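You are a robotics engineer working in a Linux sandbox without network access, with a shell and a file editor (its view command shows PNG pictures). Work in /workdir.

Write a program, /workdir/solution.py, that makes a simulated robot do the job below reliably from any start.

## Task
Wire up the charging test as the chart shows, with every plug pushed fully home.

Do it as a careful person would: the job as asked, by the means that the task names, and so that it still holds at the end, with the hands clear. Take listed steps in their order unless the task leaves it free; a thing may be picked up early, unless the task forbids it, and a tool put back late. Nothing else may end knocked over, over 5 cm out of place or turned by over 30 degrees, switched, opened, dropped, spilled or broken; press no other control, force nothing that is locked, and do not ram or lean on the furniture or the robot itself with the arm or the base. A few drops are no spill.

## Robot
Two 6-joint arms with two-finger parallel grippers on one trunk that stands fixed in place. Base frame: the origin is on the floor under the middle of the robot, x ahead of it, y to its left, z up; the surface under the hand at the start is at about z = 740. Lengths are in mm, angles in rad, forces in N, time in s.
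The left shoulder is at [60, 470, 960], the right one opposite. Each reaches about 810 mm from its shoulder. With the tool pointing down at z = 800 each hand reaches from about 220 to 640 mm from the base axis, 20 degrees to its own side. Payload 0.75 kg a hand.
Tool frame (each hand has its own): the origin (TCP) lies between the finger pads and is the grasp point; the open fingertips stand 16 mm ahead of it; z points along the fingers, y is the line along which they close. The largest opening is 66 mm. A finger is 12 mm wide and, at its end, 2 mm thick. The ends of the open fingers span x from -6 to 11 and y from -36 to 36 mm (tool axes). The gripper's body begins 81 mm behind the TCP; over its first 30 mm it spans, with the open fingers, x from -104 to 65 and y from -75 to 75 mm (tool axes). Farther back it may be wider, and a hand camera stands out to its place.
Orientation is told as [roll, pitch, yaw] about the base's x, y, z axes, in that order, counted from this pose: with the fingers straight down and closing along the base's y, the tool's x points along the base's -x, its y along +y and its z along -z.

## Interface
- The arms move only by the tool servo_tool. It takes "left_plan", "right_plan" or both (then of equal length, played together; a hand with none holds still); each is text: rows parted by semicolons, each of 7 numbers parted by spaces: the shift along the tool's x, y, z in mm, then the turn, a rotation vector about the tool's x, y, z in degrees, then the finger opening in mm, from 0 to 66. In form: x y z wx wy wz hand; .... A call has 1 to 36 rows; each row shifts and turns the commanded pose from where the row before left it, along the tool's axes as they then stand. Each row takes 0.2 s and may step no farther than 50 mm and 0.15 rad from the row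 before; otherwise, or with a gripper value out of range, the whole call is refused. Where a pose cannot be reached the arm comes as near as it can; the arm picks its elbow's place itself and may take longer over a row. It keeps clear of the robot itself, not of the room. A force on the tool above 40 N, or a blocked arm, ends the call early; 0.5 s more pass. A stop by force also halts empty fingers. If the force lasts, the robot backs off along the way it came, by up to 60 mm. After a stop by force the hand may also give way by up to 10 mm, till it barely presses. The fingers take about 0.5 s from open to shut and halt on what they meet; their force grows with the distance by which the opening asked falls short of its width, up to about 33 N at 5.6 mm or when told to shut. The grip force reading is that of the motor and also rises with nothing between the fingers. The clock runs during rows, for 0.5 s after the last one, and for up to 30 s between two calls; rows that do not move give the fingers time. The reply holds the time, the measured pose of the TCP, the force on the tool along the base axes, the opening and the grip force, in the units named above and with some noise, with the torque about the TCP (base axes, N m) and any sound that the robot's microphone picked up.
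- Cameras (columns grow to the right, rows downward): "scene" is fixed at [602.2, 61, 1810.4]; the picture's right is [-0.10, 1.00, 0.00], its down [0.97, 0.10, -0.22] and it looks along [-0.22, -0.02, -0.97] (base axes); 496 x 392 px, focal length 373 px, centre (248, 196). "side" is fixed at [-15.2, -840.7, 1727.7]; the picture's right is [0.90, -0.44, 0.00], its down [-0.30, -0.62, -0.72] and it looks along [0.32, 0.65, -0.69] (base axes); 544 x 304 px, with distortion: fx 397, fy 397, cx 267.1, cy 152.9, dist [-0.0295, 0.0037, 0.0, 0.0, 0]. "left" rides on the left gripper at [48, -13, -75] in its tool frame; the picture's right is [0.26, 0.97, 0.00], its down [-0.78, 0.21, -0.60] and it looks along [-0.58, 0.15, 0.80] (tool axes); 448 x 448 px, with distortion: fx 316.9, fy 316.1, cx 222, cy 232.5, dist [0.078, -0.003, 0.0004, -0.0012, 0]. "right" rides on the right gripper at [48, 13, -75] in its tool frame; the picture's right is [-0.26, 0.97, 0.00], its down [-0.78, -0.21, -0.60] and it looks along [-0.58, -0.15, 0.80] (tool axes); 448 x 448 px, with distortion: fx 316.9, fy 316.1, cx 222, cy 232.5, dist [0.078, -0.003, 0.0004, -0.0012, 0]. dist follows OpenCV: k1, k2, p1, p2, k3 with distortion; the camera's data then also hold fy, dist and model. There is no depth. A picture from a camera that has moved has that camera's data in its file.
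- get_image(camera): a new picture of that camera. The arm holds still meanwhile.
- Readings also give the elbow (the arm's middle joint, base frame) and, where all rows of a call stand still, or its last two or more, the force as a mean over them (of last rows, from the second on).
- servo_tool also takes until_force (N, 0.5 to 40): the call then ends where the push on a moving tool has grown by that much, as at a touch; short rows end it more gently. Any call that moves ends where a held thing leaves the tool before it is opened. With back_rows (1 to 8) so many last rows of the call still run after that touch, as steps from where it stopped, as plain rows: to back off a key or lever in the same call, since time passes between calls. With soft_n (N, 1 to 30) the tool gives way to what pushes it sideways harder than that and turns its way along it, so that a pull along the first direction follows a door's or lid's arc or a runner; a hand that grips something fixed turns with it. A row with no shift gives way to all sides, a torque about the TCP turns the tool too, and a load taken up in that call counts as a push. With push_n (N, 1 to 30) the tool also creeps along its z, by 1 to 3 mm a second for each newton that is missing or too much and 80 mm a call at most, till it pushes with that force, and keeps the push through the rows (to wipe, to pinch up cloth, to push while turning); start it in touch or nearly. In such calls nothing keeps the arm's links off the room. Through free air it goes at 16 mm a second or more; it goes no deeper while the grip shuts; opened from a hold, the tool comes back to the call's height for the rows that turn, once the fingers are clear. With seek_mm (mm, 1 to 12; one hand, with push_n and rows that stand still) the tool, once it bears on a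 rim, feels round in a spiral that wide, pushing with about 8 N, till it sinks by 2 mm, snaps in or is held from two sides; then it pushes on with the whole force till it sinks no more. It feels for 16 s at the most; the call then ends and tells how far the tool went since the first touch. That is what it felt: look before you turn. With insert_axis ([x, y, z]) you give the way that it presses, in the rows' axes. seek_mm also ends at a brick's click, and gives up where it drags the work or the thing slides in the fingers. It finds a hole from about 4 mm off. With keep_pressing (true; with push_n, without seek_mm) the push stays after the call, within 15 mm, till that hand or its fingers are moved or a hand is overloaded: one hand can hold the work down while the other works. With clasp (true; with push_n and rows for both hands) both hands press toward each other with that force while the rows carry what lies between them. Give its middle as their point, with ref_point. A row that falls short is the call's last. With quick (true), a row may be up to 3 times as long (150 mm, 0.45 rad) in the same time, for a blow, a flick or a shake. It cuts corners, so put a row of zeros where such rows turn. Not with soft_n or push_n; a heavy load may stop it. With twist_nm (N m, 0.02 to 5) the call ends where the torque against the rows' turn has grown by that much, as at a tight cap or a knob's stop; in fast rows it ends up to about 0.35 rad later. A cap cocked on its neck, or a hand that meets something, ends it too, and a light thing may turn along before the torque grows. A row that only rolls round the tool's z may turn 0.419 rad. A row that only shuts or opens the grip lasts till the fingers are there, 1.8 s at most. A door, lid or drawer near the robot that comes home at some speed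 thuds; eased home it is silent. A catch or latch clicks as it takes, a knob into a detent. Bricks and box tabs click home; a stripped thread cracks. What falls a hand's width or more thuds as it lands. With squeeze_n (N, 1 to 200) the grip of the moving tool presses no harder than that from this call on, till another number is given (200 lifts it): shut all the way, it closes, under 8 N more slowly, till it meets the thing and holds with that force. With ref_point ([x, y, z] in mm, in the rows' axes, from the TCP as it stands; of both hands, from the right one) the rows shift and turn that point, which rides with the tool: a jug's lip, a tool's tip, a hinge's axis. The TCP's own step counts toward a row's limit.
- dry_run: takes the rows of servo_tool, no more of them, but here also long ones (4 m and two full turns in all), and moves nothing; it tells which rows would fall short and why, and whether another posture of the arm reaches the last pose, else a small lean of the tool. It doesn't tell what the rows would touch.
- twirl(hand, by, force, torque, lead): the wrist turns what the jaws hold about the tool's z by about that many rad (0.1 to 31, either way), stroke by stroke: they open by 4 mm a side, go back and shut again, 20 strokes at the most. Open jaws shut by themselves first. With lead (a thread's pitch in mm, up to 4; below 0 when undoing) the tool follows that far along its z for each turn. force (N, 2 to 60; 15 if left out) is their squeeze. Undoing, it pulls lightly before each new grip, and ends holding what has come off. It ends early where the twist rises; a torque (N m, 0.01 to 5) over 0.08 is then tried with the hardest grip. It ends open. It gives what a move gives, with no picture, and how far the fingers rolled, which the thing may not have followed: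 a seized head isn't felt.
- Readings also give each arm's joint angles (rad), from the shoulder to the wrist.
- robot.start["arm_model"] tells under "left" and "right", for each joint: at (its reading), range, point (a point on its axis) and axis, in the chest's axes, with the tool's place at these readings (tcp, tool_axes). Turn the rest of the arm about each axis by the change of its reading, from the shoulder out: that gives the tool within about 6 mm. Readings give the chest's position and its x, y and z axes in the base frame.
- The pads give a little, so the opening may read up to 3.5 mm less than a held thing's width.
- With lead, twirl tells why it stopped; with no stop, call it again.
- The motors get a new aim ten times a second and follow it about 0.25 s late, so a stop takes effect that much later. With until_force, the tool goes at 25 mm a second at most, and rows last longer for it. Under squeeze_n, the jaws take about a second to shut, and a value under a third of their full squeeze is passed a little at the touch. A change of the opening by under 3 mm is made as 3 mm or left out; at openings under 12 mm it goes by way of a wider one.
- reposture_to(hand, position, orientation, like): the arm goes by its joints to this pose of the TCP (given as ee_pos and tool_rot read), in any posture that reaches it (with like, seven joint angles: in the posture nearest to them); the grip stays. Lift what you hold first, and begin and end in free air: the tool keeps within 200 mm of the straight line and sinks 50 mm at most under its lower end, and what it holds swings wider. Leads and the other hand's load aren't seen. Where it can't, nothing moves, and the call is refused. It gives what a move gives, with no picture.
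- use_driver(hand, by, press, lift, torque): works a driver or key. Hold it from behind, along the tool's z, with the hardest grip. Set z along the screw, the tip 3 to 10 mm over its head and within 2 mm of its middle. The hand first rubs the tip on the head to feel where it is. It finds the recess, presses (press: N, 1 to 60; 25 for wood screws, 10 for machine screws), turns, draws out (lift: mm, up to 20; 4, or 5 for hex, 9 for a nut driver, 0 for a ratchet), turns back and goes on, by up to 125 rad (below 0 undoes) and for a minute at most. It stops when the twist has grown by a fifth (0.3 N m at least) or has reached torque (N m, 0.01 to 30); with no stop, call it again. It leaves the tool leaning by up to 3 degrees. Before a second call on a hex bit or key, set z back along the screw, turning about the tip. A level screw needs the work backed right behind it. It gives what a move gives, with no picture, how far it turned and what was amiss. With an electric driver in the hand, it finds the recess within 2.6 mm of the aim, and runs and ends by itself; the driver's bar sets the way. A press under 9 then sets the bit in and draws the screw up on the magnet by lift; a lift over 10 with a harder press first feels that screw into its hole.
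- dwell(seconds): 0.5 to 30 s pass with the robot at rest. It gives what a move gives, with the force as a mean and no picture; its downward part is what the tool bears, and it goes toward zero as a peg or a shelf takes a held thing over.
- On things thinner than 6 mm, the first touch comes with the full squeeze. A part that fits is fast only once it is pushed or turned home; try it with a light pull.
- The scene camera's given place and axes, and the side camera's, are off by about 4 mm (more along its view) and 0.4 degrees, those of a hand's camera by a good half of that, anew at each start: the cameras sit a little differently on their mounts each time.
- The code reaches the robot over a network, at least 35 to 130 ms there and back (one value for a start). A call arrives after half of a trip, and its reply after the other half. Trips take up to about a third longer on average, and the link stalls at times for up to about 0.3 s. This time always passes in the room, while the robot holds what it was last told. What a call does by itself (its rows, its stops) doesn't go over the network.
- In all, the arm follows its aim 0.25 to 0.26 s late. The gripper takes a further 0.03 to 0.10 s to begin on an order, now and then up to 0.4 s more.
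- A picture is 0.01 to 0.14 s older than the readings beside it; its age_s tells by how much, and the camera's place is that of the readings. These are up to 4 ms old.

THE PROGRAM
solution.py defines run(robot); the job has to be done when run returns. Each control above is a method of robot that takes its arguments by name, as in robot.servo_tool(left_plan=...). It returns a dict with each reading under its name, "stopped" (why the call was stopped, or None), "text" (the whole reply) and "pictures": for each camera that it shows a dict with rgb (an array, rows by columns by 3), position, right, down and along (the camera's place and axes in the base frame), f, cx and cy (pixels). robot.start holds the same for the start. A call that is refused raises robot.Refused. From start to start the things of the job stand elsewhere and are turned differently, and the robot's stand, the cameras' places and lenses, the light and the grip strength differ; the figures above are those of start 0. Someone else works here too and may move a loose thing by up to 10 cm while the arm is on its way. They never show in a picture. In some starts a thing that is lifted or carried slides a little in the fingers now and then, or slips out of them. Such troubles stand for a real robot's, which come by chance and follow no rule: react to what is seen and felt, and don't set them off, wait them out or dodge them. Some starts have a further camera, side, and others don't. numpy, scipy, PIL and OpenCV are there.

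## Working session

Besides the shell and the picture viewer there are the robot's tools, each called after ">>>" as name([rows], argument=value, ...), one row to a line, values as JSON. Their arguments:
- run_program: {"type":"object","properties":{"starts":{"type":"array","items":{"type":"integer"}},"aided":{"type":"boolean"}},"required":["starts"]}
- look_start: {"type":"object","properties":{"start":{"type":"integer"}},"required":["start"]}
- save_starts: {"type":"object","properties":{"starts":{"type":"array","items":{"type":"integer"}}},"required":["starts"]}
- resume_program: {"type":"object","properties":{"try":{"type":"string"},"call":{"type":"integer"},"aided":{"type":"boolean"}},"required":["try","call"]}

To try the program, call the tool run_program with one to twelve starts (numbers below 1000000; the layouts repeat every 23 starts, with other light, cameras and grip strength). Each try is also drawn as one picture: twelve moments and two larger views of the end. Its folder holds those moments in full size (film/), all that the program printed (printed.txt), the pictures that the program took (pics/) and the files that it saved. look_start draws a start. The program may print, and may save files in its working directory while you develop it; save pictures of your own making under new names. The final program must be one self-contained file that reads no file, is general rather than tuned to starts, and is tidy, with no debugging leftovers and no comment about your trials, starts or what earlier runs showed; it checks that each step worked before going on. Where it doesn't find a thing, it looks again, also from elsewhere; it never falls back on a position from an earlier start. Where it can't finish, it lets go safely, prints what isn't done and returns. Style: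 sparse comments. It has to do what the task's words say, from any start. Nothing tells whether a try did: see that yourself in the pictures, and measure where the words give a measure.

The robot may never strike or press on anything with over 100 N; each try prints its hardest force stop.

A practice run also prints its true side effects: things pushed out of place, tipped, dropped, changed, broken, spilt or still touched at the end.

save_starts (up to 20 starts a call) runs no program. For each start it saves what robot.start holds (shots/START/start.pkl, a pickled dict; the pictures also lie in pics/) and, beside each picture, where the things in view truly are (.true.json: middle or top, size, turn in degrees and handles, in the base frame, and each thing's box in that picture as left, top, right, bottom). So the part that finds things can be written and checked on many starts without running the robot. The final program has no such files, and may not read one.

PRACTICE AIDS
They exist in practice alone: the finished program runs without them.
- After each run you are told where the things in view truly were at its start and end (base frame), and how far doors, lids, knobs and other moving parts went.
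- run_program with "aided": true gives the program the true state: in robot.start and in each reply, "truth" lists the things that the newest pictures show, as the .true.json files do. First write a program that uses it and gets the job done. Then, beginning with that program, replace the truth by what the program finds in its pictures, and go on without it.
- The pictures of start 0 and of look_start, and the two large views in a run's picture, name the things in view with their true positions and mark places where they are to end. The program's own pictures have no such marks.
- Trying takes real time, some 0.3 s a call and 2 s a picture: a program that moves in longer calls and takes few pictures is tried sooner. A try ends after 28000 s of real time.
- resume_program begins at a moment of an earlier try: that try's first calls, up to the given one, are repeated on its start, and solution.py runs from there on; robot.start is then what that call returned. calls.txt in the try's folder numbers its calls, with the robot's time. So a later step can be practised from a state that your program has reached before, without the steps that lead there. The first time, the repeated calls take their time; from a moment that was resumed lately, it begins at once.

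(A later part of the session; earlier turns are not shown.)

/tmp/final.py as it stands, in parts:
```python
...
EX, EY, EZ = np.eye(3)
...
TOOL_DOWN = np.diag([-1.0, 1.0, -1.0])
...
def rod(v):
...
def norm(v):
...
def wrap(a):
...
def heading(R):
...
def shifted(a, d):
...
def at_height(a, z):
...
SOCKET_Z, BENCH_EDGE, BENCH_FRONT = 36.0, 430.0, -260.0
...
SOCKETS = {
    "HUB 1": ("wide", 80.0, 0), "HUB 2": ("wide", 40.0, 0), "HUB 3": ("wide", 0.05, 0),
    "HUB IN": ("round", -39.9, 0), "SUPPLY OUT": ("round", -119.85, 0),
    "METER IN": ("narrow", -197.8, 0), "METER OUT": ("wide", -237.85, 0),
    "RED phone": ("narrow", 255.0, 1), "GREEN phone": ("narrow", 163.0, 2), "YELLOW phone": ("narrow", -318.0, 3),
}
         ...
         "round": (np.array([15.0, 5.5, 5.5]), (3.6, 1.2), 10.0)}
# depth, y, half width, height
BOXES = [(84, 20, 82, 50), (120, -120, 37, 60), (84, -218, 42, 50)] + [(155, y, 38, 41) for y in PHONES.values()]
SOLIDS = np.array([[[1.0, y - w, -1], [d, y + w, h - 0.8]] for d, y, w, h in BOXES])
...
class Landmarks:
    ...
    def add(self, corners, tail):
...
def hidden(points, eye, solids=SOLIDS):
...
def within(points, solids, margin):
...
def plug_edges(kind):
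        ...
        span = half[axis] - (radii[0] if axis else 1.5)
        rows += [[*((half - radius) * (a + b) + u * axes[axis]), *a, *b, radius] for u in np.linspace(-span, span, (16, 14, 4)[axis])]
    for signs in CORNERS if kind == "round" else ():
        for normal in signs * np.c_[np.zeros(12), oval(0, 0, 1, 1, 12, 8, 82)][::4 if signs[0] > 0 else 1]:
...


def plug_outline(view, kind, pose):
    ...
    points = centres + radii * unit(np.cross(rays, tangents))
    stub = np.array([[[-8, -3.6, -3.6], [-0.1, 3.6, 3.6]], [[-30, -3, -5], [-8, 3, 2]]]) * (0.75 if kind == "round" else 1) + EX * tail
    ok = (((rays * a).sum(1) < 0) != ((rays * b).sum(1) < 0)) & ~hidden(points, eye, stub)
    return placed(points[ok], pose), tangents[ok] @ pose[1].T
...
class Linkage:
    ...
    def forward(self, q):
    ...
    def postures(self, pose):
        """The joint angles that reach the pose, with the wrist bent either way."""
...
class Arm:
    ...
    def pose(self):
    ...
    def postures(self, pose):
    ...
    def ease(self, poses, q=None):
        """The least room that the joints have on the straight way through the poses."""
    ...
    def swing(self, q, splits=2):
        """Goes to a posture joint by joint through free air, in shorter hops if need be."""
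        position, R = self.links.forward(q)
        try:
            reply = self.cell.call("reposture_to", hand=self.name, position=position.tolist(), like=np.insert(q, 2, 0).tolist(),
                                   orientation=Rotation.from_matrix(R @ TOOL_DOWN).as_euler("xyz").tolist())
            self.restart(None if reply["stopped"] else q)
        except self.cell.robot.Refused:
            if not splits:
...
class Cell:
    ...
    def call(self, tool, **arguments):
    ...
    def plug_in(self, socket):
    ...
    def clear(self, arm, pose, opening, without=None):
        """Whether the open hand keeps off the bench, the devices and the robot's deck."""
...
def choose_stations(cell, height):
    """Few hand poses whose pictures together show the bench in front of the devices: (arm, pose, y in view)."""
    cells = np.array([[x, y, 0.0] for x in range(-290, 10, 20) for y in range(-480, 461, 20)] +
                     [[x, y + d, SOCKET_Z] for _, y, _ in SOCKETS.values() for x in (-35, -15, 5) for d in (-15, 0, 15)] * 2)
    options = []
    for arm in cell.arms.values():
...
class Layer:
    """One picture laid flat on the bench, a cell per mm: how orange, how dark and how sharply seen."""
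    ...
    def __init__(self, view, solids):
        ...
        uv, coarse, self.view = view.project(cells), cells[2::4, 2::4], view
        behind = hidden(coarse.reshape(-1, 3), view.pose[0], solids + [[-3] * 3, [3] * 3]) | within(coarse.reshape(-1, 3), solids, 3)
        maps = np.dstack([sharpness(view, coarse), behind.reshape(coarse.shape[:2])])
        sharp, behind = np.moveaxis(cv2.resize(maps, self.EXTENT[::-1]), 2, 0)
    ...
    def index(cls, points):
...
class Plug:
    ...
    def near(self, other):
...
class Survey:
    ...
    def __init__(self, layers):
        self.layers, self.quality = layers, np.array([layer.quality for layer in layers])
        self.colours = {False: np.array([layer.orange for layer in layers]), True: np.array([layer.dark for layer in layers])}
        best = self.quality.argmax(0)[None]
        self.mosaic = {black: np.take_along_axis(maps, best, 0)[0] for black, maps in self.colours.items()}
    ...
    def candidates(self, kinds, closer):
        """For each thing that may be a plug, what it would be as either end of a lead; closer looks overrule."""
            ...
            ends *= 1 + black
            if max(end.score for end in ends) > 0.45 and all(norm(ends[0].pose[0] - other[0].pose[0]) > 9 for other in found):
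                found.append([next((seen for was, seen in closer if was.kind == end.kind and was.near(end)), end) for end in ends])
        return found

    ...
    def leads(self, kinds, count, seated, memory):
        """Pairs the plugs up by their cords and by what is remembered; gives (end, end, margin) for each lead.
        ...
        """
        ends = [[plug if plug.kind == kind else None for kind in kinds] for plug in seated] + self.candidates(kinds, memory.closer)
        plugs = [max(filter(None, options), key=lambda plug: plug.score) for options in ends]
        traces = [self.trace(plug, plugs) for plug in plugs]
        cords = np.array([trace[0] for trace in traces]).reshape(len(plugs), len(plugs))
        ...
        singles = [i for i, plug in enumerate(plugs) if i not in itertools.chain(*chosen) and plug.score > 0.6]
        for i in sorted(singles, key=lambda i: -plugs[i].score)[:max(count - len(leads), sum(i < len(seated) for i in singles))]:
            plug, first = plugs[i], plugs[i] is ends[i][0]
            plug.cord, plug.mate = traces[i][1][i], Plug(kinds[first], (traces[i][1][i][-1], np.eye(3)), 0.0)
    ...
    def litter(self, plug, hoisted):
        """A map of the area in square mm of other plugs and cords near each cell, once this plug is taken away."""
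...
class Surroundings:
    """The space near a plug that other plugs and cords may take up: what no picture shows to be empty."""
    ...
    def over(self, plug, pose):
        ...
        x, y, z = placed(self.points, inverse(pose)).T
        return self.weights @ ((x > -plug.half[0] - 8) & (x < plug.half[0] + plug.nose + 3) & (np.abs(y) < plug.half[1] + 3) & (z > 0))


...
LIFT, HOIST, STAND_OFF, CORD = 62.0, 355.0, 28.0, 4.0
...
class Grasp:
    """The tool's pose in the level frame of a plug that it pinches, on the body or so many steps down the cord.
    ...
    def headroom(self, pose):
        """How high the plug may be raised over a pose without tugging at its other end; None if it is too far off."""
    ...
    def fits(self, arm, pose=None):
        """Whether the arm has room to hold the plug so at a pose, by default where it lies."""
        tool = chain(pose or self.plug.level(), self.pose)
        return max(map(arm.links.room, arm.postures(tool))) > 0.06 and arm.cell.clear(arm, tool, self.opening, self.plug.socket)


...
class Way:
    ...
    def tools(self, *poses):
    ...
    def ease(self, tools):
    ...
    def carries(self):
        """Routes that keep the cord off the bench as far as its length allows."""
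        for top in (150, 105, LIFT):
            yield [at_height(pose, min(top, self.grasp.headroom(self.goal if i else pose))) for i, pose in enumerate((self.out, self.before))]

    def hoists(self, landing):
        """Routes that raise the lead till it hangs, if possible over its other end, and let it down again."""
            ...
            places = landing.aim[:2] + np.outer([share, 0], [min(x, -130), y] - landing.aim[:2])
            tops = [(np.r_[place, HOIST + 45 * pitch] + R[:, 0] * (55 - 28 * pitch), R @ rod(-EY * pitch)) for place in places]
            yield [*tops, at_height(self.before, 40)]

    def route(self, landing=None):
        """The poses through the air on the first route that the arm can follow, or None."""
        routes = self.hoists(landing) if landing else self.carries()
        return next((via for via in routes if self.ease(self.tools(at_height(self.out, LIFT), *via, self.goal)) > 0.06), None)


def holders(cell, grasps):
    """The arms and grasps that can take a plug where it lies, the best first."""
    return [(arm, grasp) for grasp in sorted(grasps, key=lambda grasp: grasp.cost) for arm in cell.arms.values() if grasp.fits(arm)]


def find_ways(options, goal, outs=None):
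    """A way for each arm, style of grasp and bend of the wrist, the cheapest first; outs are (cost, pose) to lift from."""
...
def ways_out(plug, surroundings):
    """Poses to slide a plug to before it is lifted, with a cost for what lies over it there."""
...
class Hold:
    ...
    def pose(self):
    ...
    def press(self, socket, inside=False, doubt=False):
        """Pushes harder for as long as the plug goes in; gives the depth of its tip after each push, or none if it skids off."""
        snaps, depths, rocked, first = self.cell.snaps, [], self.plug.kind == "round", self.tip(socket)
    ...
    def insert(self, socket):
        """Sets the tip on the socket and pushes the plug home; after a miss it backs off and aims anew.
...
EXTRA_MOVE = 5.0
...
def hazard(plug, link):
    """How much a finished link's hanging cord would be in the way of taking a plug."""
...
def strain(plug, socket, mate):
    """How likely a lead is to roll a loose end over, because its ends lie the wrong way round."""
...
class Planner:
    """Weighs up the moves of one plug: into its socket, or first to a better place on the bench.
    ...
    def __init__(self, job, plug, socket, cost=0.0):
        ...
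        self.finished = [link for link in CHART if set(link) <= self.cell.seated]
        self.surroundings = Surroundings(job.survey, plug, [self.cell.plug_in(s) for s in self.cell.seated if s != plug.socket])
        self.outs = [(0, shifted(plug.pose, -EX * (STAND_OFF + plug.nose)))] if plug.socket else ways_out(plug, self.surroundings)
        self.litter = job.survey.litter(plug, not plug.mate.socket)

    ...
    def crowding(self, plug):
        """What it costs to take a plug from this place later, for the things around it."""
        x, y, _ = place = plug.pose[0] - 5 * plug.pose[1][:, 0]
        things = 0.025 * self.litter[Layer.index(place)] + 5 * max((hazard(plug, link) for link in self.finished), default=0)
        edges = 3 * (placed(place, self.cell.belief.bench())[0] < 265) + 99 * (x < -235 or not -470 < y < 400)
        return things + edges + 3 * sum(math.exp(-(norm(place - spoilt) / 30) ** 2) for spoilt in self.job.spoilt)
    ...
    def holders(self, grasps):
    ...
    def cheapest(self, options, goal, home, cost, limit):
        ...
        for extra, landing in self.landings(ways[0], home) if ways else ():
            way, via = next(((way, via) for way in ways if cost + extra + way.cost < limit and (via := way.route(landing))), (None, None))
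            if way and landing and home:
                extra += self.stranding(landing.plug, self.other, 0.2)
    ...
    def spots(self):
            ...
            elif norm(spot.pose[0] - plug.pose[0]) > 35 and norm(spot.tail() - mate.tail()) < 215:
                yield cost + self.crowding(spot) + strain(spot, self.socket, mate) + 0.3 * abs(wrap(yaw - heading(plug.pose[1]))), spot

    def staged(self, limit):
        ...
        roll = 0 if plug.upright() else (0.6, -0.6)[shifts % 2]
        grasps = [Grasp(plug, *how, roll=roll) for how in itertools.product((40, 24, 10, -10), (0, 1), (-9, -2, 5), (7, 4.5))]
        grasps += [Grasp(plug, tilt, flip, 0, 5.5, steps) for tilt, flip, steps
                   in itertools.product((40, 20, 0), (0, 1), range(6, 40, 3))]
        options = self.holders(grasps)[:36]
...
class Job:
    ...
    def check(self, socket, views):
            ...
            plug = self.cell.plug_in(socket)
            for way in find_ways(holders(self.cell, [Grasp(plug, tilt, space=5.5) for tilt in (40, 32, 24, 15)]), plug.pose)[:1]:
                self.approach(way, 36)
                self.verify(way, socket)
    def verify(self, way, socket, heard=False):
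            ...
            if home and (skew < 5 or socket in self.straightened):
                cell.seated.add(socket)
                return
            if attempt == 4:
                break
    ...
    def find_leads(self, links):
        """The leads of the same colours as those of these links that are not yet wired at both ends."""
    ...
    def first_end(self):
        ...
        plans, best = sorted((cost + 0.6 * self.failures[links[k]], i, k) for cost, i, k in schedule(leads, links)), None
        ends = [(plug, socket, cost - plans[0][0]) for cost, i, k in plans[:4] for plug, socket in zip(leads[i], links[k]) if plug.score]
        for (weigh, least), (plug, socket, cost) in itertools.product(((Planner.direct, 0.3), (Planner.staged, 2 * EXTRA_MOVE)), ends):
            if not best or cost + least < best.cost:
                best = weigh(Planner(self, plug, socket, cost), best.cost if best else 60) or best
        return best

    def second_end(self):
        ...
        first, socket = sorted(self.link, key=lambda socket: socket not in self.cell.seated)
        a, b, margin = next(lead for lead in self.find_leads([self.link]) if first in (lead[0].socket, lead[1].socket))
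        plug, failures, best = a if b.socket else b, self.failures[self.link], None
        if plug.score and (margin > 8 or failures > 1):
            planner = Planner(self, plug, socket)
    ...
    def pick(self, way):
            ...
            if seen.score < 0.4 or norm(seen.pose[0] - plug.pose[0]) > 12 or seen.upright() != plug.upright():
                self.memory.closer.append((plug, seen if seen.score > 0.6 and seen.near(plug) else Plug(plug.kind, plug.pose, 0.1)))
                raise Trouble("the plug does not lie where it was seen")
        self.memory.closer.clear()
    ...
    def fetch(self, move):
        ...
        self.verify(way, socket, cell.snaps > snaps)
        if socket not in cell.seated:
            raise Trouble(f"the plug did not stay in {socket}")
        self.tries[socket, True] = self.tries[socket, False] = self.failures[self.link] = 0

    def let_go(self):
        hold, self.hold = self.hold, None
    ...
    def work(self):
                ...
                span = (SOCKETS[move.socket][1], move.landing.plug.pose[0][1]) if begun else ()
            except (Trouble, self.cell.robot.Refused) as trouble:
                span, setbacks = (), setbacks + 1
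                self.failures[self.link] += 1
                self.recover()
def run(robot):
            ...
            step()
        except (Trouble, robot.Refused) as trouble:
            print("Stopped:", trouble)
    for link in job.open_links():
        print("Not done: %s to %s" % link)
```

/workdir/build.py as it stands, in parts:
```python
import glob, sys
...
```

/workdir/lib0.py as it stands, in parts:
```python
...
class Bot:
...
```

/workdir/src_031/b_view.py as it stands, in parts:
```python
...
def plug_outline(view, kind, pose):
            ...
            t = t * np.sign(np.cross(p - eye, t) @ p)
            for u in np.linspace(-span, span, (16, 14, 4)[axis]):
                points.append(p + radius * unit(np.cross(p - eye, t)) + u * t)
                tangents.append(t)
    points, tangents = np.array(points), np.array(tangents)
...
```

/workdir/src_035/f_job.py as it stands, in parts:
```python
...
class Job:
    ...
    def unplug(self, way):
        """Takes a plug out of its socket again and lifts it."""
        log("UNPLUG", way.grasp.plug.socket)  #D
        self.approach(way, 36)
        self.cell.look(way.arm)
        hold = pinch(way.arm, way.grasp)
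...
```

```bash
cd /workdir; cat > /tmp/e1.py <<'EOF'
from ed import sub
sub('b_view.py',
'''        rows += [[*((half - radius) * (a + b) + u * axes[axis]), *a, *b, radius] for u in np.linspace(-span, span, (16, 14, 4)[axis])]
''','''        for u in np.linspace(-span, span, (16, 14, 4)[axis]):
            rows.append([*((half - radius) * (a + b) + u * axes[axis]), *a, *b, radius])
''',
'''    stub = np.array([[[-8, -3.6, -3.6], [-0.1, 3.6, 3.6]], [[-30, -3, -5], [-8, 3, 2]]]) * (0.75 if kind == "round" else 1) + EX * tail
''','''    stub = CORD_STUB * (0.75 if kind == "round" else 1) + EX * tail
''')
sub('a_base.py',
'''# depth, y, half width, height
''','''# boxes around the start of the cord, from the plug's tail
CORD_STUB = np.array([[[-8, -3.6, -3.6], [-0.1, 3.6, 3.6]], [[-30, -3, -5], [-8, 3, 2]]])
# depth, y, half width, height
''')
sub('c_arm.py',
'''        position, R = self.links.forward(q)
        try:
            reply = self.cell.call("reposture_to", hand=self.name, position=position.tolist(), like=np.insert(q, 2, 0).tolist(),
                                   orientation=Rotation.from_matrix(R @ TOOL_DOWN).as_euler("xyz").tolist())
''','''        position, R = self.links.forward(q)
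        angles = Rotation.from_matrix(R @ TOOL_DOWN).as_euler("xyz")
        try:
            reply = self.cell.call("reposture_to", hand=self.name, position=position.tolist(),
                                   orientation=angles.tolist(), like=np.insert(q, 2, 0).tolist())
''')
sub('d_find.py',
'''    cells = np.array([[x, y, 0.0] for x in range(-290, 10, 20) for y in range(-480, 461, 20)] +
                     [[x, y + d, SOCKET_Z] for _, y, _ in SOCKETS.values() for x in (-35, -15, 5) for d in (-15, 0, 15)] * 2)
''','''    bench = [[x, y, 0.0] for x in range(-290, 10, 20) for y in range(-480, 461, 20)]
    sockets = [[x, y + d, SOCKET_Z] for _, y, _ in SOCKETS.values() for x in (-35, -15, 5) for d in (-15, 0, 15)]
    cells = np.array(bench + 2 * sockets)
''',
'''        behind = hidden(coarse.reshape(-1, 3), view.pose[0], solids + [[-3] * 3, [3] * 3]) | within(coarse.reshape(-1, 3), solids, 3)
''','''        points = coarse.reshape(-1, 3)
        behind = hidden(points, view.pose[0], solids + [[-3] * 3, [3] * 3]) | within(points, solids, 3)
''',
'''        self.colours = {False: np.array([layer.orange for layer in layers]), True: np.array([layer.dark for layer in layers])}
''','''        self.colours = {black: np.array([layer.dark if black else layer.orange for layer in layers]) for black in (False, True)}
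'''.replace('''self.colours = {black: np.array([layer.dark if black else layer.orange for layer in layers]) for black in (False, True)}''',
'''self.colours = {False: np.array([layer.orange for layer in layers]),
                        True: np.array([layer.dark for layer in layers])}'''),
'''            if max(end.score for end in ends) > 0.45 and all(norm(ends[0].pose[0] - other[0].pose[0]) > 9 for other in found):
                found.append([next((seen for was, seen in closer if was.kind == end.kind and was.near(end)), end) for end in ends])
''','''            fresh = all(norm(ends[0].pose[0] - other[0].pose[0]) > 9 for other in found)
            if fresh and max(end.score for end in ends) > 0.45:
                found.append([next((seen for was, seen in closer if was.kind == end.kind and was.near(end)), end)
                              for end in ends])
''',
'''        ends = [[plug if plug.kind == kind else None for kind in kinds] for plug in seated] + self.candidates(kinds, memory.closer)
''','''        ends = [[plug if plug.kind == kind else None for kind in kinds] for plug in seated]
        ends += self.candidates(kinds, memory.closer)
''',
'''        for i in sorted(singles, key=lambda i: -plugs[i].score)[:max(count - len(leads), sum(i < len(seated) for i in singles))]:
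''','''        wanted = max(count - len(leads), sum(i < len(seated) for i in singles))
        for i in sorted(singles, key=lambda i: -plugs[i].score)[:wanted]:
''',
'''        return self.weights @ ((x > -plug.half[0] - 8) & (x < plug.half[0] + plug.nose + 3) & (np.abs(y) < plug.half[1] + 3) & (z > 0))
''','''        along = (x > -plug.half[0] - 8) & (x < plug.half[0] + plug.nose + 3)
        return self.weights @ (along & (np.abs(y) < plug.half[1] + 3) & (z > 0))
''')
sub('e_hand.py',
'''        return max(map(arm.links.room, arm.postures(tool))) > 0.06 and arm.cell.clear(arm, tool, self.opening, self.plug.socket)
''','''        room = max(map(arm.links.room, arm.postures(tool)))
        return room > 0.06 and arm.cell.clear(arm, tool, self.opening, self.plug.socket)
''',
'''        for top in (150, 105, LIFT):
            yield [at_height(pose, min(top, self.grasp.headroom(self.goal if i else pose))) for i, pose in enumerate((self.out, self.before))]
''','''        first, last = map(self.grasp.headroom, (self.out, self.goal))
        for top in (150, 105, LIFT):
            yield [at_height(self.out, min(top, first)), at_height(self.before, min(top, last))]
''',
'''            tops = [(np.r_[place, HOIST + 45 * pitch] + R[:, 0] * (55 - 28 * pitch), R @ rod(-EY * pitch)) for place in places]
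''','''            ahead = R[:, 0] * (55 - 28 * pitch)
            tops = [(np.r_[place, HOIST + 45 * pitch] + ahead, R @ rod(-EY * pitch)) for place in places]
''',
'''        routes = self.hoists(landing) if landing else self.carries()
        return next((via for via in routes if self.ease(self.tools(at_height(self.out, LIFT), *via, self.goal)) > 0.06), None)
''','''        for via in self.hoists(landing) if landing else self.carries():
            if self.ease(self.tools(at_height(self.out, LIFT), *via, self.goal)) > 0.06:
                return via
''',
'''    return [(arm, grasp) for grasp in sorted(grasps, key=lambda grasp: grasp.cost) for arm in cell.arms.values() if grasp.fits(arm)]
''','''    grasps = sorted(grasps, key=lambda grasp: grasp.cost)
    return [(arm, grasp) for grasp in grasps for arm in cell.arms.values() if grasp.fits(arm)]
''',
'''"""Pushes harder for as long as the plug goes in; gives the depth of its tip after each push, or none if it skids off."""''',
'''"""Pushes harder while the plug goes in; gives the depth of its tip after each push, or none if it skids off."""''')
sub('f_job.py',
'''        self.surroundings = Surroundings(job.survey, plug, [self.cell.plug_in(s) for s in self.cell.seated if s != plug.socket])
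        self.outs = [(0, shifted(plug.pose, -EX * (STAND_OFF + plug.nose)))] if plug.socket else ways_out(plug, self.surroundings)
''','''        seated = [self.cell.plug_in(other) for other in self.cell.seated - {plug.socket}]
        self.surroundings = Surroundings(job.survey, plug, seated)
        unplugged = shifted(plug.pose, -EX * (STAND_OFF + plug.nose))
        self.outs = [(0, unplugged)] if plug.socket else ways_out(plug, self.surroundings)
''',
'''        things = 0.025 * self.litter[Layer.index(place)] + 5 * max((hazard(plug, link) for link in self.finished), default=0)
''','''        hanging = max((hazard(plug, link) for link in self.finished), default=0)
        things = 0.025 * self.litter[Layer.index(place)] + 5 * hanging
''',
'''            way, via = next(((way, via) for way in ways if cost + extra + way.cost < limit and (via := way.route(landing))), (None, None))
''','''            routes = ((way, way.route(landing)) for way in ways if cost + extra + way.cost < limit)
            way, via = next((option for option in routes if option[1]), (None, None))
''',
'''                yield cost + self.crowding(spot) + strain(spot, self.socket, mate) + 0.3 * abs(wrap(yaw - heading(plug.pose[1]))), spot
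''','''                turning = abs(wrap(yaw - heading(plug.pose[1])))
                yield cost + self.crowding(spot) + strain(spot, self.socket, mate) + 0.3 * turning, spot
''',
'''        grasps = [Grasp(plug, *how, roll=roll) for how in itertools.product((40, 24, 10, -10), (0, 1), (-9, -2, 5), (7, 4.5))]
''','''        grasps = [Grasp(plug, *how, roll=roll) for how
                  in itertools.product((40, 24, 10, -10), (0, 1), (-9, -2, 5), (7, 4.5))]
''',
'''            for way in find_ways(holders(self.cell, [Grasp(plug, tilt, space=5.5) for tilt in (40, 32, 24, 15)]), plug.pose)[:1]:
''','''            grasps = [Grasp(plug, tilt, space=5.5) for tilt in (40, 32, 24, 15)]
            for way in find_ways(holders(self.cell, grasps), plug.pose)[:1]:
''',
'''        ends = [(plug, socket, cost - plans[0][0]) for cost, i, k in plans[:4] for plug, socket in zip(leads[i], links[k]) if plug.score]
        for (weigh, least), (plug, socket, cost) in itertools.product(((Planner.direct, 0.3), (Planner.staged, 2 * EXTRA_MOVE)), ends):
''','''        ends = [(plug, socket, cost - plans[0][0]) for cost, i, k in plans[:4]
                for plug, socket in zip(leads[i], links[k]) if plug.score]
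        kinds = (Planner.direct, 0.3), (Planner.staged, 2 * EXTRA_MOVE)
        for (weigh, least), (plug, socket, cost) in itertools.product(kinds, ends):
''',
'''                self.memory.closer.append((plug, seen if seen.score > 0.6 and seen.near(plug) else Plug(plug.kind, plug.pose, 0.1)))
''','''                sure = seen.score > 0.6 and seen.near(plug)
                self.memory.closer.append((plug, seen if sure else Plug(plug.kind, plug.pose, 0.1)))
''',
'''        a, b, margin = next(lead for lead in self.find_leads([self.link]) if first in (lead[0].socket, lead[1].socket))
        plug, failures, best = a if b.socket else b, self.failures[self.link], None
''','''        leads = [lead for lead in self.find_leads([self.link]) if first in (lead[0].socket, lead[1].socket)]
        if not leads:
            return None
        a, b, margin = leads[0]
        plug, failures, best = a if b.socket else b, self.failures[self.link], None
''',
'''                cell.seated.add(socket)
                return
''','''                if socket not in cell.seated:
                    print(f"{socket}:", "snapped home" if fast else "looks home, but no snap was heard")
                cell.seated.add(socket)
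                return
''',
'''            except (Trouble, self.cell.robot.Refused) as trouble:
                log("TROUBLE", trouble)  #D
''','''            except (Trouble, self.cell.robot.Refused, np.linalg.LinAlgError) as trouble:
                print("Setback:", trouble)
                log("TROUBLE", trouble)  #D
''',
'''        except (Trouble, robot.Refused) as trouble:
            print("Stopped:", trouble)
''','''        except Exception as trouble:
            print("Stopped:", trouble)
            import traceback; log("Error", traceback.format_exc())  #D
''',
'''        log("UNPLUG", way.grasp.plug.socket)  #D
''','''        log("UNPLUG", way.grasp.plug.socket)  #D
        print(f"{way.grasp.plug.socket}: taking the plug out to lay its lead anew")
''')
EOF
PYTHONPATH=. python3 /tmp/e1.py; python3 build.py /tmp/final.py; python3 -m py_compile /tmp/final.py; awk 'length>124 {print FNR": "$0}' /tmp/final.py; python3 lint.py /tmp/final.py; ./mk.sh a_ b_ c_ d_ e_ f_; python3 - <<'EOF'
for s in (1300,): 
    print({l:[n for n in range(1300,1400) if n%23==l][:4] for l in range(23)})
EOF
```

```text
unused def run
{0: [1311, 1334, 1357, 1380], 1: [1312, 1335, 1358, 1381], 2: [1313, 1336, 1359, 1382], 3: [1314, 1337, 1360, 1383], 4: [1315, 1338, 1361, 1384], 5: [1316, 1339, 1362, 1385], 6: [1317, 1340, 1363, 1386], 7: [1318, 1341, 1364, 1387], 8: [1319, 1342, 1365, 1388], 9: [1320, 1343, 1366, 1389], 10: [1321, 1344, 1367, 1390], 11: [1322, 1345, 1368, 1391], 12: [1300, 1323, 1346, 1369], 13: [1301, 1324, 1347, 1370], 14: [1302, 1325, 1348, 1371], 15: [1303, 1326, 1349, 1372], 16: [1304, 1327, 1350, 1373], 17: [1305, 1328, 1351, 1374], 18: [1306, 1329, 1352, 1375], 19: [1307, 1330, 1353, 1376], 20: [1308, 1331, 1354, 1377], 21: [1309, 1332, 1355, 1378], 22: [1310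, 1333, 1356, 1379]}
```

>>> run_program(starts=[1321,1300,1303,1306,1308,1309,1310,1301])

```text
start 1321: the program ran to its end; ended at 895 s after 613 calls; force stops 0; side effects: none; picture: runs/036_start1321/film.png
truly, at the start (base frame, mm): charging lead middle [409.0, 104.0, 742.0]; wide plug middle [464.0, 191.0, 744.0], turned -63.0 degrees; narrow plug middle [511.0, 98.0, 744.0], turned -64.0 degrees; charging lead middle [324.0, 61.0, 744.0]; wide plug middle [424.0, 95.0, 745.0], turned -99.0 degrees; narrow plug middle [399.0, -5.0, 744.0], turned -101.0 degrees; charging lead middle [363.0, 37.0, 744.0]; wide plug middle [463.0, 51.0, 746.0], turned -114.0 degrees; narrow plug middle [425.0, -49.0, 744.0], turned -116.0 degrees; charging lead middle [400.0, -492.0, 742.0]; wide plug middle [486.0, -434.0, 744.0], turned -87.0 degrees; narrow plug middle [492.0, -538.0, 744.0], turned -87.0 degrees; power lead middle [294.0, -205.0, 742.0]; round plug middle [369.0, -133.0, 745.0], turned -76.0 degrees; round plug middle [393.0, -235.0, 745.0], turned -76.0 degrees; cased phone middle [611.0, 63.0, 776.0], turned -90.0 degrees
truly, at the end (base frame, mm): charging lead middle [464.0, 44.0, 761.0]; wide plug middle [526.0, -60.0, 776.0], turned -90.0 degrees; narrow plug middle [527.0, 155.0, 776.0], turned -90.0 degrees; charging lead middle [451.0, -200.0, 766.0]; wide plug middle [526.0, -101.0, 777.0], turned -88.0 degrees; narrow plug middle [527.0, -298.0, 776.0], turned -92.0 degrees; charging lead middle [461.0, -2.0, 759.0]; wide plug middle [526.0, -20.0, 776.0], turned -90.0 degrees; narrow plug middle [527.0, 63.0, 776.0], turned -89.0 degrees; charging lead middle [440.0, -380.0, 759.0]; wide plug middle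 [527.0, -338.0, 776.0], turned -90.0 degrees; narrow plug middle [527.0, -419.0, 776.0], turned -89.0 degrees; power lead middle [439.0, -179.0, 757.0]; round plug middle [527.0, -140.0, 776.0], turned -89.0 degrees; round plug middle [526.0, -220.0, 776.0], turned -90.0 degrees; speaker cover middle [518.0, 500.0, 754.0], turned -90.0 degrees
HUB IN: snapped home
SUPPLY OUT: snapped home
METER IN: snapped home
HUB 3: snapped home
YELLOW phone: snapped home
METER OUT: snapped home
GREEN phone: snapped home
HUB 1: snapped home
RED phone: snapped home
HUB 2: snapped home

start 1300: the program ran to its end; ended at 711 s after 517 calls; force stops 0; side effects: none; picture: runs/036_start1300/film.png
truly, at the start (base frame, mm): charging lead middle [282.0, 290.0, 742.0]; wide plug middle [385.0, 279.0, 744.0], turned -127.0 degrees; narrow plug middle [322.0, 195.0, 744.0], turned -127.0 degrees; charging lead middle [334.0, 116.0, 742.0]; wide plug middle [436.0, 104.0, 744.0], turned -128.0 degrees; narrow plug middle [373.0, 22.0, 744.0], turned -127.0 degrees; charging lead middle [276.0, -92.0, 742.0]; wide plug middle [359.0, -32.0, 744.0], turned -85.0 degrees; narrow plug middle [369.0, -135.0, 744.0], turned -85.0 degrees; charging lead middle [284.0, -332.0, 742.0]; wide plug middle [356.0, -258.0, 744.0], turned -75.0 degrees; narrow plug middle [383.0, -359.0, 744.0], turned -75.0 degrees; power lead middle [267.0, -168.0, 743.0]; round plug middle [327.0, -83.0, 745.0], turned -65.0 degrees; round plug middle [370.0, -177.0, 745.0], turned -66.0 degrees; cased phone middle [561.0, 113.0, 776.0], turned -90.0 degrees
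truly, at the end (base frame, mm): charging lead middle [409.0, 101.0, 767.0]; wide plug middle [476.0, -9.0, 776.0], turned -90.0 degrees; narrow plug middle [477.0, 205.0, 776.0], turned -90.0 degrees; charging lead middle [408.0, 52.0, 759.0]; wide plug middle [476.0, 30.0, 776.0], turned -90.0 degrees; narrow plug middle [477.0, 113.0, 776.0], turned -90.0 degrees; charging lead middle [404.0, -148.0, 757.0]; wide plug middle [476.0, -50.0, 776.0], turned -89.0 degrees; narrow plug middle [477.0, -248.0, 776.0], turned -91.0 degrees; charging lead middle [390.0, -327.0, 758.0]; wide plug middle [476.0, -288.0, 776.0], turned -90.0 degrees; narrow plug middle [477.0, -368.0, 776.0], turned -90.0 degrees; power lead middle [389.0, -128.0, 757.0]; round plug middle [477.0, -90.0, 776.0], turned -90.0 degrees; round plug middle [477.0, -170.0, 776.0], turned -90.0 degrees; speaker cover middle [468.0, 550.0, 754.0], turned -90.0 degrees
truly, parts that move: blue return box left inner wall turns from 90 (shut) to 0 (open) degrees: 0 at the start, 0 to 0 on the way, 0 at the end
METER OUT: snapped home
YELLOW phone: snapped home
HUB 3: snapped home
METER IN: snapped home
HUB IN: snapped home
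SUPPLY OUT: snapped home
GREEN phone: snapped home
HUB 1: snapped home
HUB 2: snapped home
RED phone: snapped home

start 1303: the program ran to its end; ended at 782 s after 499 calls; force stops 0; side effects: none; picture: runs/036_start1303/film.png
truly, at the start (base frame, mm): charging lead middle [413.0, 312.0, 742.0]; wide plug middle [516.0, 323.0, 744.0], turned -116.0 degrees; narrow plug middle [471.0, 229.0, 744.0], turned -113.0 degrees; charging lead middle [354.0, 233.0, 743.0]; wide plug middle [450.0, 270.0, 745.0], turned -100.0 degrees; narrow plug middle [432.0, 167.0, 744.0], turned -99.0 degrees; charging lead middle [333.0, 114.0, 742.0]; wide plug middle [436.0, 126.0, 744.0], turned -114.0 degrees; narrow plug middle [393.0, 31.0, 744.0], turned -114.0 degrees; charging lead middle [282.0, -188.0, 741.0]; wide plug middle [385.0, -200.0, 744.0], turned -127.0 degrees; narrow plug middle [322.0, -283.0, 744.0], turned -127.0 degrees; power lead middle [359.0, -87.0, 742.0]; round plug middle [436.0, -17.0, 745.0], turned -78.0 degrees; round plug middle [457.0, -119.0, 745.0], turned -78.0 degrees; cased phone middle [611.0, 163.0, 776.0], turned -90.0 degrees
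truly, at the end (base frame, mm): charging lead middle [460.0, 147.0, 764.0]; wide plug middle [526.0, 41.0, 776.0], turned -91.0 degrees; narrow plug middle [527.0, 255.0, 776.0], turned -90.0 degrees; charging lead middle [458.0, 142.0, 759.0]; wide plug middle [526.0, 81.0, 776.0], turned -91.0 degrees; narrow plug middle [527.0, 163.0, 776.0], turned -90.0 degrees; charging lead middle [452.0, -98.0, 766.0]; wide plug middle [526.0, 0.0, 776.0], turned -89.0 degrees; narrow plug middle [527.0, -198.0, 776.0], turned -90.0 degrees; charging lead middle [440.0, -278.0, 759.0]; wide plug middle [526.0, -238.0, 777.0], turned -90.0 degrees; narrow plug middle [527.0, -318.0, 776.0], turned -90.0 degrees; power lead middle [439.0, -80.0, 757.0]; round plug middle [527.0, -40.0, 776.0], turned -89.0 degrees; round plug middle [527.0, -120.0, 776.0], turned -90.0 degrees; speaker cover middle [518.0, 600.0, 754.0], turned -90.0 degrees
METER OUT: snapped home
YELLOW phone: snapped home
HUB IN: snapped home
SUPPLY OUT: snapped home
HUB 3: snapped home
METER IN: snapped home
HUB 1: snapped home
GREEN phone: snapped home
RED phone: snapped home
HUB 2: snapped home

start 1306: the program ran to its end; ended at 768 s after 522 calls; force stops 0; side effects: none; picture: runs/036_start1306/film.png
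truly, at the start (base frame, mm): charging lead middle [348.0, 208.0, 742.0]; wide plug middle [436.0, 263.0, 744.0], turned -89.0 degrees; narrow plug middle [438.0, 159.0, 744.0], turned -89.0 degrees; charging lead middle [336.0, 26.0, 743.0]; wide plug middle [425.0, 75.0, 744.0], turned -91.0 degrees; narrow plug middle [425.0, -28.0, 744.0], turned -93.0 degrees; charging lead middle [393.0, 0.0, 742.0]; wide plug middle [485.0, 46.0, 744.0], turned -94.0 degrees; narrow plug middle [477.0, -58.0, 744.0], turned -95.0 degrees; charging lead middle [256.0, -275.0, 739.0]; wide plug middle [358.0, -263.0, 744.0], turned -114.0 degrees; narrow plug middle [316.0, -358.0, 744.0], turned -114.0 degrees; power lead middle [253.0, -237.0, 738.0]; round plug middle [352.0, -208.0, 745.0], turned -104.0 degrees; round plug middle [327.0, -309.0, 745.0], turned -104.0 degrees; cased phone middle [611.0, 63.0, 776.0], turned -90.0 degrees
truly, at the end (base frame, mm): charging lead middle [461.0, 45.0, 764.0]; wide plug middle [526.0, -60.0, 776.0], turned -90.0 degrees; narrow plug middle [527.0, 155.0, 776.0], turned -89.0 degrees; charging lead middle [456.0, 38.0, 759.0]; wide plug middle [526.0, -20.0, 776.0], turned -91.0 degrees; narrow plug middle [527.0, 63.0, 776.0], turned -89.0 degrees; charging lead middle [451.0, -199.0, 764.0]; wide plug middle [526.0, -101.0, 776.0], turned -89.0 degrees; narrow plug middle [527.0, -298.0, 776.0], turned -92.0 degrees; charging lead middle [440.0, -378.0, 758.0]; wide plug middle [526.0, -338.0, 776.0], turned -90.0 degrees; narrow plug middle [527.0, -418.0, 776.0], turned -90.0 degrees; power lead middle [439.0, -181.0, 757.0]; round plug middle [527.0, -140.0, 776.0], turned -90.0 degrees; round plug middle [527.0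, -220.0, 776.0], turned -90.0 degrees; speaker cover middle [518.0, 500.0, 754.0], turned -90.0 degrees
SUPPLY OUT: snapped home
HUB IN: snapped home
METER IN: snapped home
HUB 3: snapped home
METER OUT: snapped home
YELLOW phone: snapped home
HUB 1: snapped home
GREEN phone: snapped home
RED phone: snapped home
HUB 2: snapped home

start 1308: the program ran to its end; ended at 745 s after 497 calls; force stops 0; side effects: none; picture: runs/036_start1308/film.png
truly, at the start (base frame, mm): charging lead middle [424.0, 293.0, 742.0]; wide plug middle [520.0, 330.0, 744.0], turned -100.0 degrees; narrow plug middle [502.0, 227.0, 744.0], turned -100.0 degrees; charging lead middle [365.0, 37.0, 742.0]; wide plug middle [422.0, 114.0, 744.0], turned -61.0 degrees; narrow plug middle [472.0, 23.0, 744.0], turned -61.0 degrees; charging lead middle [317.0, -97.0, 742.0]; wide plug middle [380.0, -17.0, 744.0], turned -68.0 degrees; narrow plug middle [421.0, -112.0, 744.0], turned -71.0 degrees; charging lead middle [343.0, -403.0, 742.0]; wide plug middle [440.0, -369.0, 744.0], turned -102.0 degrees; narrow plug middle [419.0, -471.0, 744.0], turned -102.0 degrees; power lead middle [310.0, -205.0, 742.0]; round plug middle [401.0, -152.0, 745.0], turned -87.0 degrees; round plug middle [399.0, -256.0, 745.0], turned -91.0 degrees; cased phone middle [611.0, 205.0, 776.0], turned -90.0 degrees
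truly, at the end (base frame, mm): charging lead middle [454.0, 58.0, 758.0]; wide plug middle [526.0, 30.0, 776.0], turned -90.0 degrees; narrow plug middle [527.0, 113.0, 776.0], turned -90.0 degrees; charging lead middle [452.0, -145.0, 765.0]; wide plug middle [526.0, -50.0, 776.0], turned -90.0 degrees; narrow plug middle [527.0, -248.0, 776.0], turned -91.0 degrees; charging lead middle [462.0, 103.0, 762.0]; wide plug middle [526.0, -10.0, 776.0], turned -91.0 degrees; narrow plug middle [527.0, 205.0, 776.0], turned -90.0 degrees; charging lead middle [440.0, -328.0, 758.0]; wide plug middle [527.0, -288.0, 776.0], turned -90.0 degrees; narrow plug middle [527.0, -368.0, 776.0], turned -90.0 degrees; power lead middle [439.0, -130.0, 758.0]; round plug middle [527.0, -90.0, 776.0], turned -89.0 degrees; round plug middle [527.0, -170.0, 776.0], turned -89.0 degrees; speaker cover middle [518.0, 550.0, 754.0], turned -90.0 degrees
HUB IN: snapped home
SUPPLY OUT: snapped home
METER OUT: snapped home
YELLOW phone: snapped home
METER IN: snapped home
HUB 3: snapped home
GREEN phone: snapped home
HUB 1: snapped home
HUB 2: snapped home
RED phone: snapped home

start 1309: the program ran to its end; ended at 726 s after 514 calls; force stops 0; side effects: none; picture: runs/036_start1309/film.png
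truly, at the start (base frame, mm): charging lead middle [311.0, 390.0, 742.0]; wide plug middle [394.0, 452.0, 744.0], turned -84.0 degrees; narrow plug middle [405.0, 349.0, 744.0], turned -84.0 degrees; charging lead middle [285.0, 273.0, 743.0]; wide plug middle [335.0, 364.0, 745.0], turned -60.0 degrees; narrow plug middle [388.0, 274.0, 744.0], turned -60.0 degrees; charging lead middle [274.0, 36.0, 742.0]; wide plug middle [317.0, 127.0, 744.0], turned -57.0 degrees; narrow plug middle [378.0, 43.0, 744.0], turned -55.0 degrees; charging lead middle [336.0, -155.0, 742.0]; wide plug middle [386.0, -65.0, 744.0], turned -60.0 degrees; narrow plug middle [438.0, -155.0, 744.0], turned -60.0 degrees; power lead middle [251.0, -65.0, 743.0]; round plug middle [344.0, -14.0, 746.0], turned -89.0 degrees; round plug middle [338.0, -118.0, 746.0], turned -91.0 degrees; cased phone middle [561.0, -218.0, 776.0], turned -90.0 degrees
truly, at the end (base frame, mm): charging lead middle [413.0, 246.0, 762.0]; wide plug middle [476.0, 141.0, 776.0], turned -91.0 degrees; narrow plug middle [477.0, 354.0, 776.0], turned -89.0 degrees; charging lead middle [407.0, 204.0, 759.0]; wide plug middle [476.0, 180.0, 776.0], turned -90.0 degrees; narrow plug middle [477.0, 263.0, 776.0], turned -90.0 degrees; charging lead middle [403.0, 1.0, 762.0]; wide plug middle [476.0, 100.0, 776.0], turned -90.0 degrees; narrow plug middle [477.0, -98.0, 776.0], turned -90.0 degrees; charging lead middle [390.0, -179.0, 758.0]; wide plug middle [476.0, -138.0, 776.0], turned -90.0 degrees; narrow plug middle [477.0, -219.0, 776.0], turned -90.0 degrees; power lead middle [389.0, 21.0, 759.0]; round plug middle [477.0, 60.0, 776.0], turned -90.0 degrees; round plug middle [477.0, -20.0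, 776.0], turned -90.0 degrees; blue return box left inner wall middle [373.0, -603.0, 741.0], turned to 0.0 degrees (shut 90.0, open 0.0)
truly, parts that move: blue return box left inner wall turns from 90 (shut) to 0 (open) degrees: 0 at the start, 0 to 0 on the way, 0 at the end
METER OUT: snapped home
YELLOW phone: snapped home
METER IN: snapped home
HUB 3: snapped home
GREEN phone: snapped home
HUB 1: snapped home
RED phone: snapped home
HUB 2: snapped home
HUB IN: snapped home
SUPPLY OUT: snapped home

start 1310: the program ran to its end; ended at 735 s after 537 calls; force stops 0; side effects: none; picture: runs/036_start1310/film.png
truly, at the start (base frame, mm): charging lead middle [409.0, 338.0, 742.0]; wide plug middle [497.0, 391.0, 744.0], turned -90.0 degrees; narrow plug middle [498.0, 287.0, 744.0], turned -90.0 degrees; charging lead middle [397.0, 185.0, 742.0]; wide plug middle [475.0, 253.0, 744.0], turned -80.0 degrees; narrow plug middle [494.0, 150.0, 744.0], turned -80.0 degrees; charging lead middle [327.0, 41.0, 742.0]; wide plug middle [408.0, 104.0, 744.0], turned -83.0 degrees; narrow plug middle [422.0, 1.0, 744.0], turned -82.0 degrees; charging lead middle [381.0, -335.0, 742.0]; wide plug middle [477.0, -298.0, 744.0], turned -100.0 degrees; narrow plug middle [460.0, -401.0, 744.0], turned -100.0 degrees; power lead middle [317.0, -119.0, 742.0]; round plug middle [398.0, -54.0, 745.0], turned -81.0 degrees; round plug middle [413.0, -157.0, 745.0], turned -81.0 degrees; cased phone middle [611.0, -318.0, 776.0], turned -90.0 degrees
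truly, at the end (base frame, mm): charging lead middle [459.0, 150.0, 767.0]; wide plug middle [527.0, 40.0, 776.0], turned -90.0 degrees; narrow plug middle [527.0, 255.0, 776.0], turned -90.0 degrees; charging lead middle [456.0, 141.0, 759.0]; wide plug middle [526.0, 81.0, 776.0], turned -91.0 degrees; narrow plug middle [527.0, 163.0, 776.0], turned -90.0 degrees; charging lead middle [452.0, -98.0, 766.0]; wide plug middle [527.0, 0.0, 776.0], turned -90.0 degrees; narrow plug middle [527.0, -198.0, 776.0], turned -90.0 degrees; charging lead middle [440.0, -278.0, 757.0]; wide plug middle [526.0, -238.0, 775.0], turned -90.0 degrees; narrow plug middle [527.0, -318.0, 776.0], turned -90.0 degrees; power lead middle [439.0, -80.0, 758.0]; round plug middle [527.0, -40.0, 776.0], turned -90.0 degrees; round plug middle [527.0, -120.0, 776.0], turned -89.0 degrees; speaker cover middle [518.0, 600.0, 754.0], turned -90.0 degrees
HUB IN: snapped home
SUPPLY OUT: snapped home
METER OUT: snapped home
YELLOW phone: snapped home
HUB 3: snapped home
METER IN: snapped home
HUB 1: snapped home
GREEN phone: snapped home
HUB 2: snapped home
RED phone: snapped home

start 1301: the program ran to its end; ended at 1162 s after 841 calls; force stops 0; side effects: none; picture: runs/036_start1301/film.png
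truly, at the start (base frame, mm): charging lead middle [306.0, 300.0, 742.0]; wide plug middle [398.0, 346.0, 744.0], turned -94.0 degrees; narrow plug middle [391.0, 242.0, 744.0], turned -94.0 degrees; charging lead middle [228.0, 157.0, 742.0]; wide plug middle [316.0, 211.0, 744.0], turned -89.0 degrees; narrow plug middle [318.0, 107.0, 744.0], turned -89.0 degrees; charging lead middle [273.0, -55.0, 742.0]; wide plug middle [370.0, -19.0, 744.0], turned -101.0 degrees; narrow plug middle [351.0, -122.0, 744.0], turned -101.0 degrees; charging lead middle [256.0, -455.0, 742.0]; wide plug middle [309.0, -366.0, 744.0], turned -62.0 degrees; narrow plug middle [359.0, -458.0, 744.0], turned -62.0 degrees; power lead middle [269.0, -207.0, 742.0]; round plug middle [368.0, -177.0, 745.0], turned -103.0 degrees; round plug middle [345.0, -278.0, 745.0], turned -103.0 degrees; cased phone middle [511.0, 113.0, 776.0], turned -90.0 degrees
truly, at the end (base frame, mm): charging lead middle [356.0, 91.0, 760.0]; wide plug middle [426.0, 30.0, 776.0], turned -90.0 degrees; narrow plug middle [427.0, 113.0, 776.0], turned -90.0 degrees; charging lead middle [359.0, 99.0, 768.0]; wide plug middle [426.0, -10.0, 776.0], turned -91.0 degrees; narrow plug middle [427.0, 205.0, 776.0], turned -90.0 degrees; charging lead middle [355.0, -148.0, 757.0]; wide plug middle [426.0, -50.0, 776.0], turned -90.0 degrees; narrow plug middle [427.0, -248.0, 776.0], turned -91.0 degrees; charging lead middle [339.0, -330.0, 760.0]; wide plug middle [426.0, -288.0, 776.0], turned -90.0 degrees; narrow plug middle [427.0, -368.0, 776.0], turned -90.0 degrees; power lead middle [338.0, -126.0, 761.0]; round plug middle [427.0, -90.0, 776.0], turned -89.0 degrees; round plug middle [427.0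, -170.0, 776.0], turned -90.0 degrees; speaker cover middle [418.0, 550.0, 754.0], turned -90.0 degrees
HUB IN: snapped home
SUPPLY OUT: snapped home
YELLOW phone: snapped home
METER OUT: snapped home
HUB 1: snapped home
GREEN phone: snapped home
HUB 3: snapped home
Setback: the lead is caught
HUB IN: snapped home
Setback: the plug is not in SUPPLY OUT
HUB 3: taking the plug out to lay its lead anew
HUB 3: snapped home
METER IN: snapped home
HUB IN: taking the plug out to lay its lead anew
HUB IN: snapped home
SUPPLY OUT: snapped home
HUB 2: snapped home
RED phone: snapped home
```

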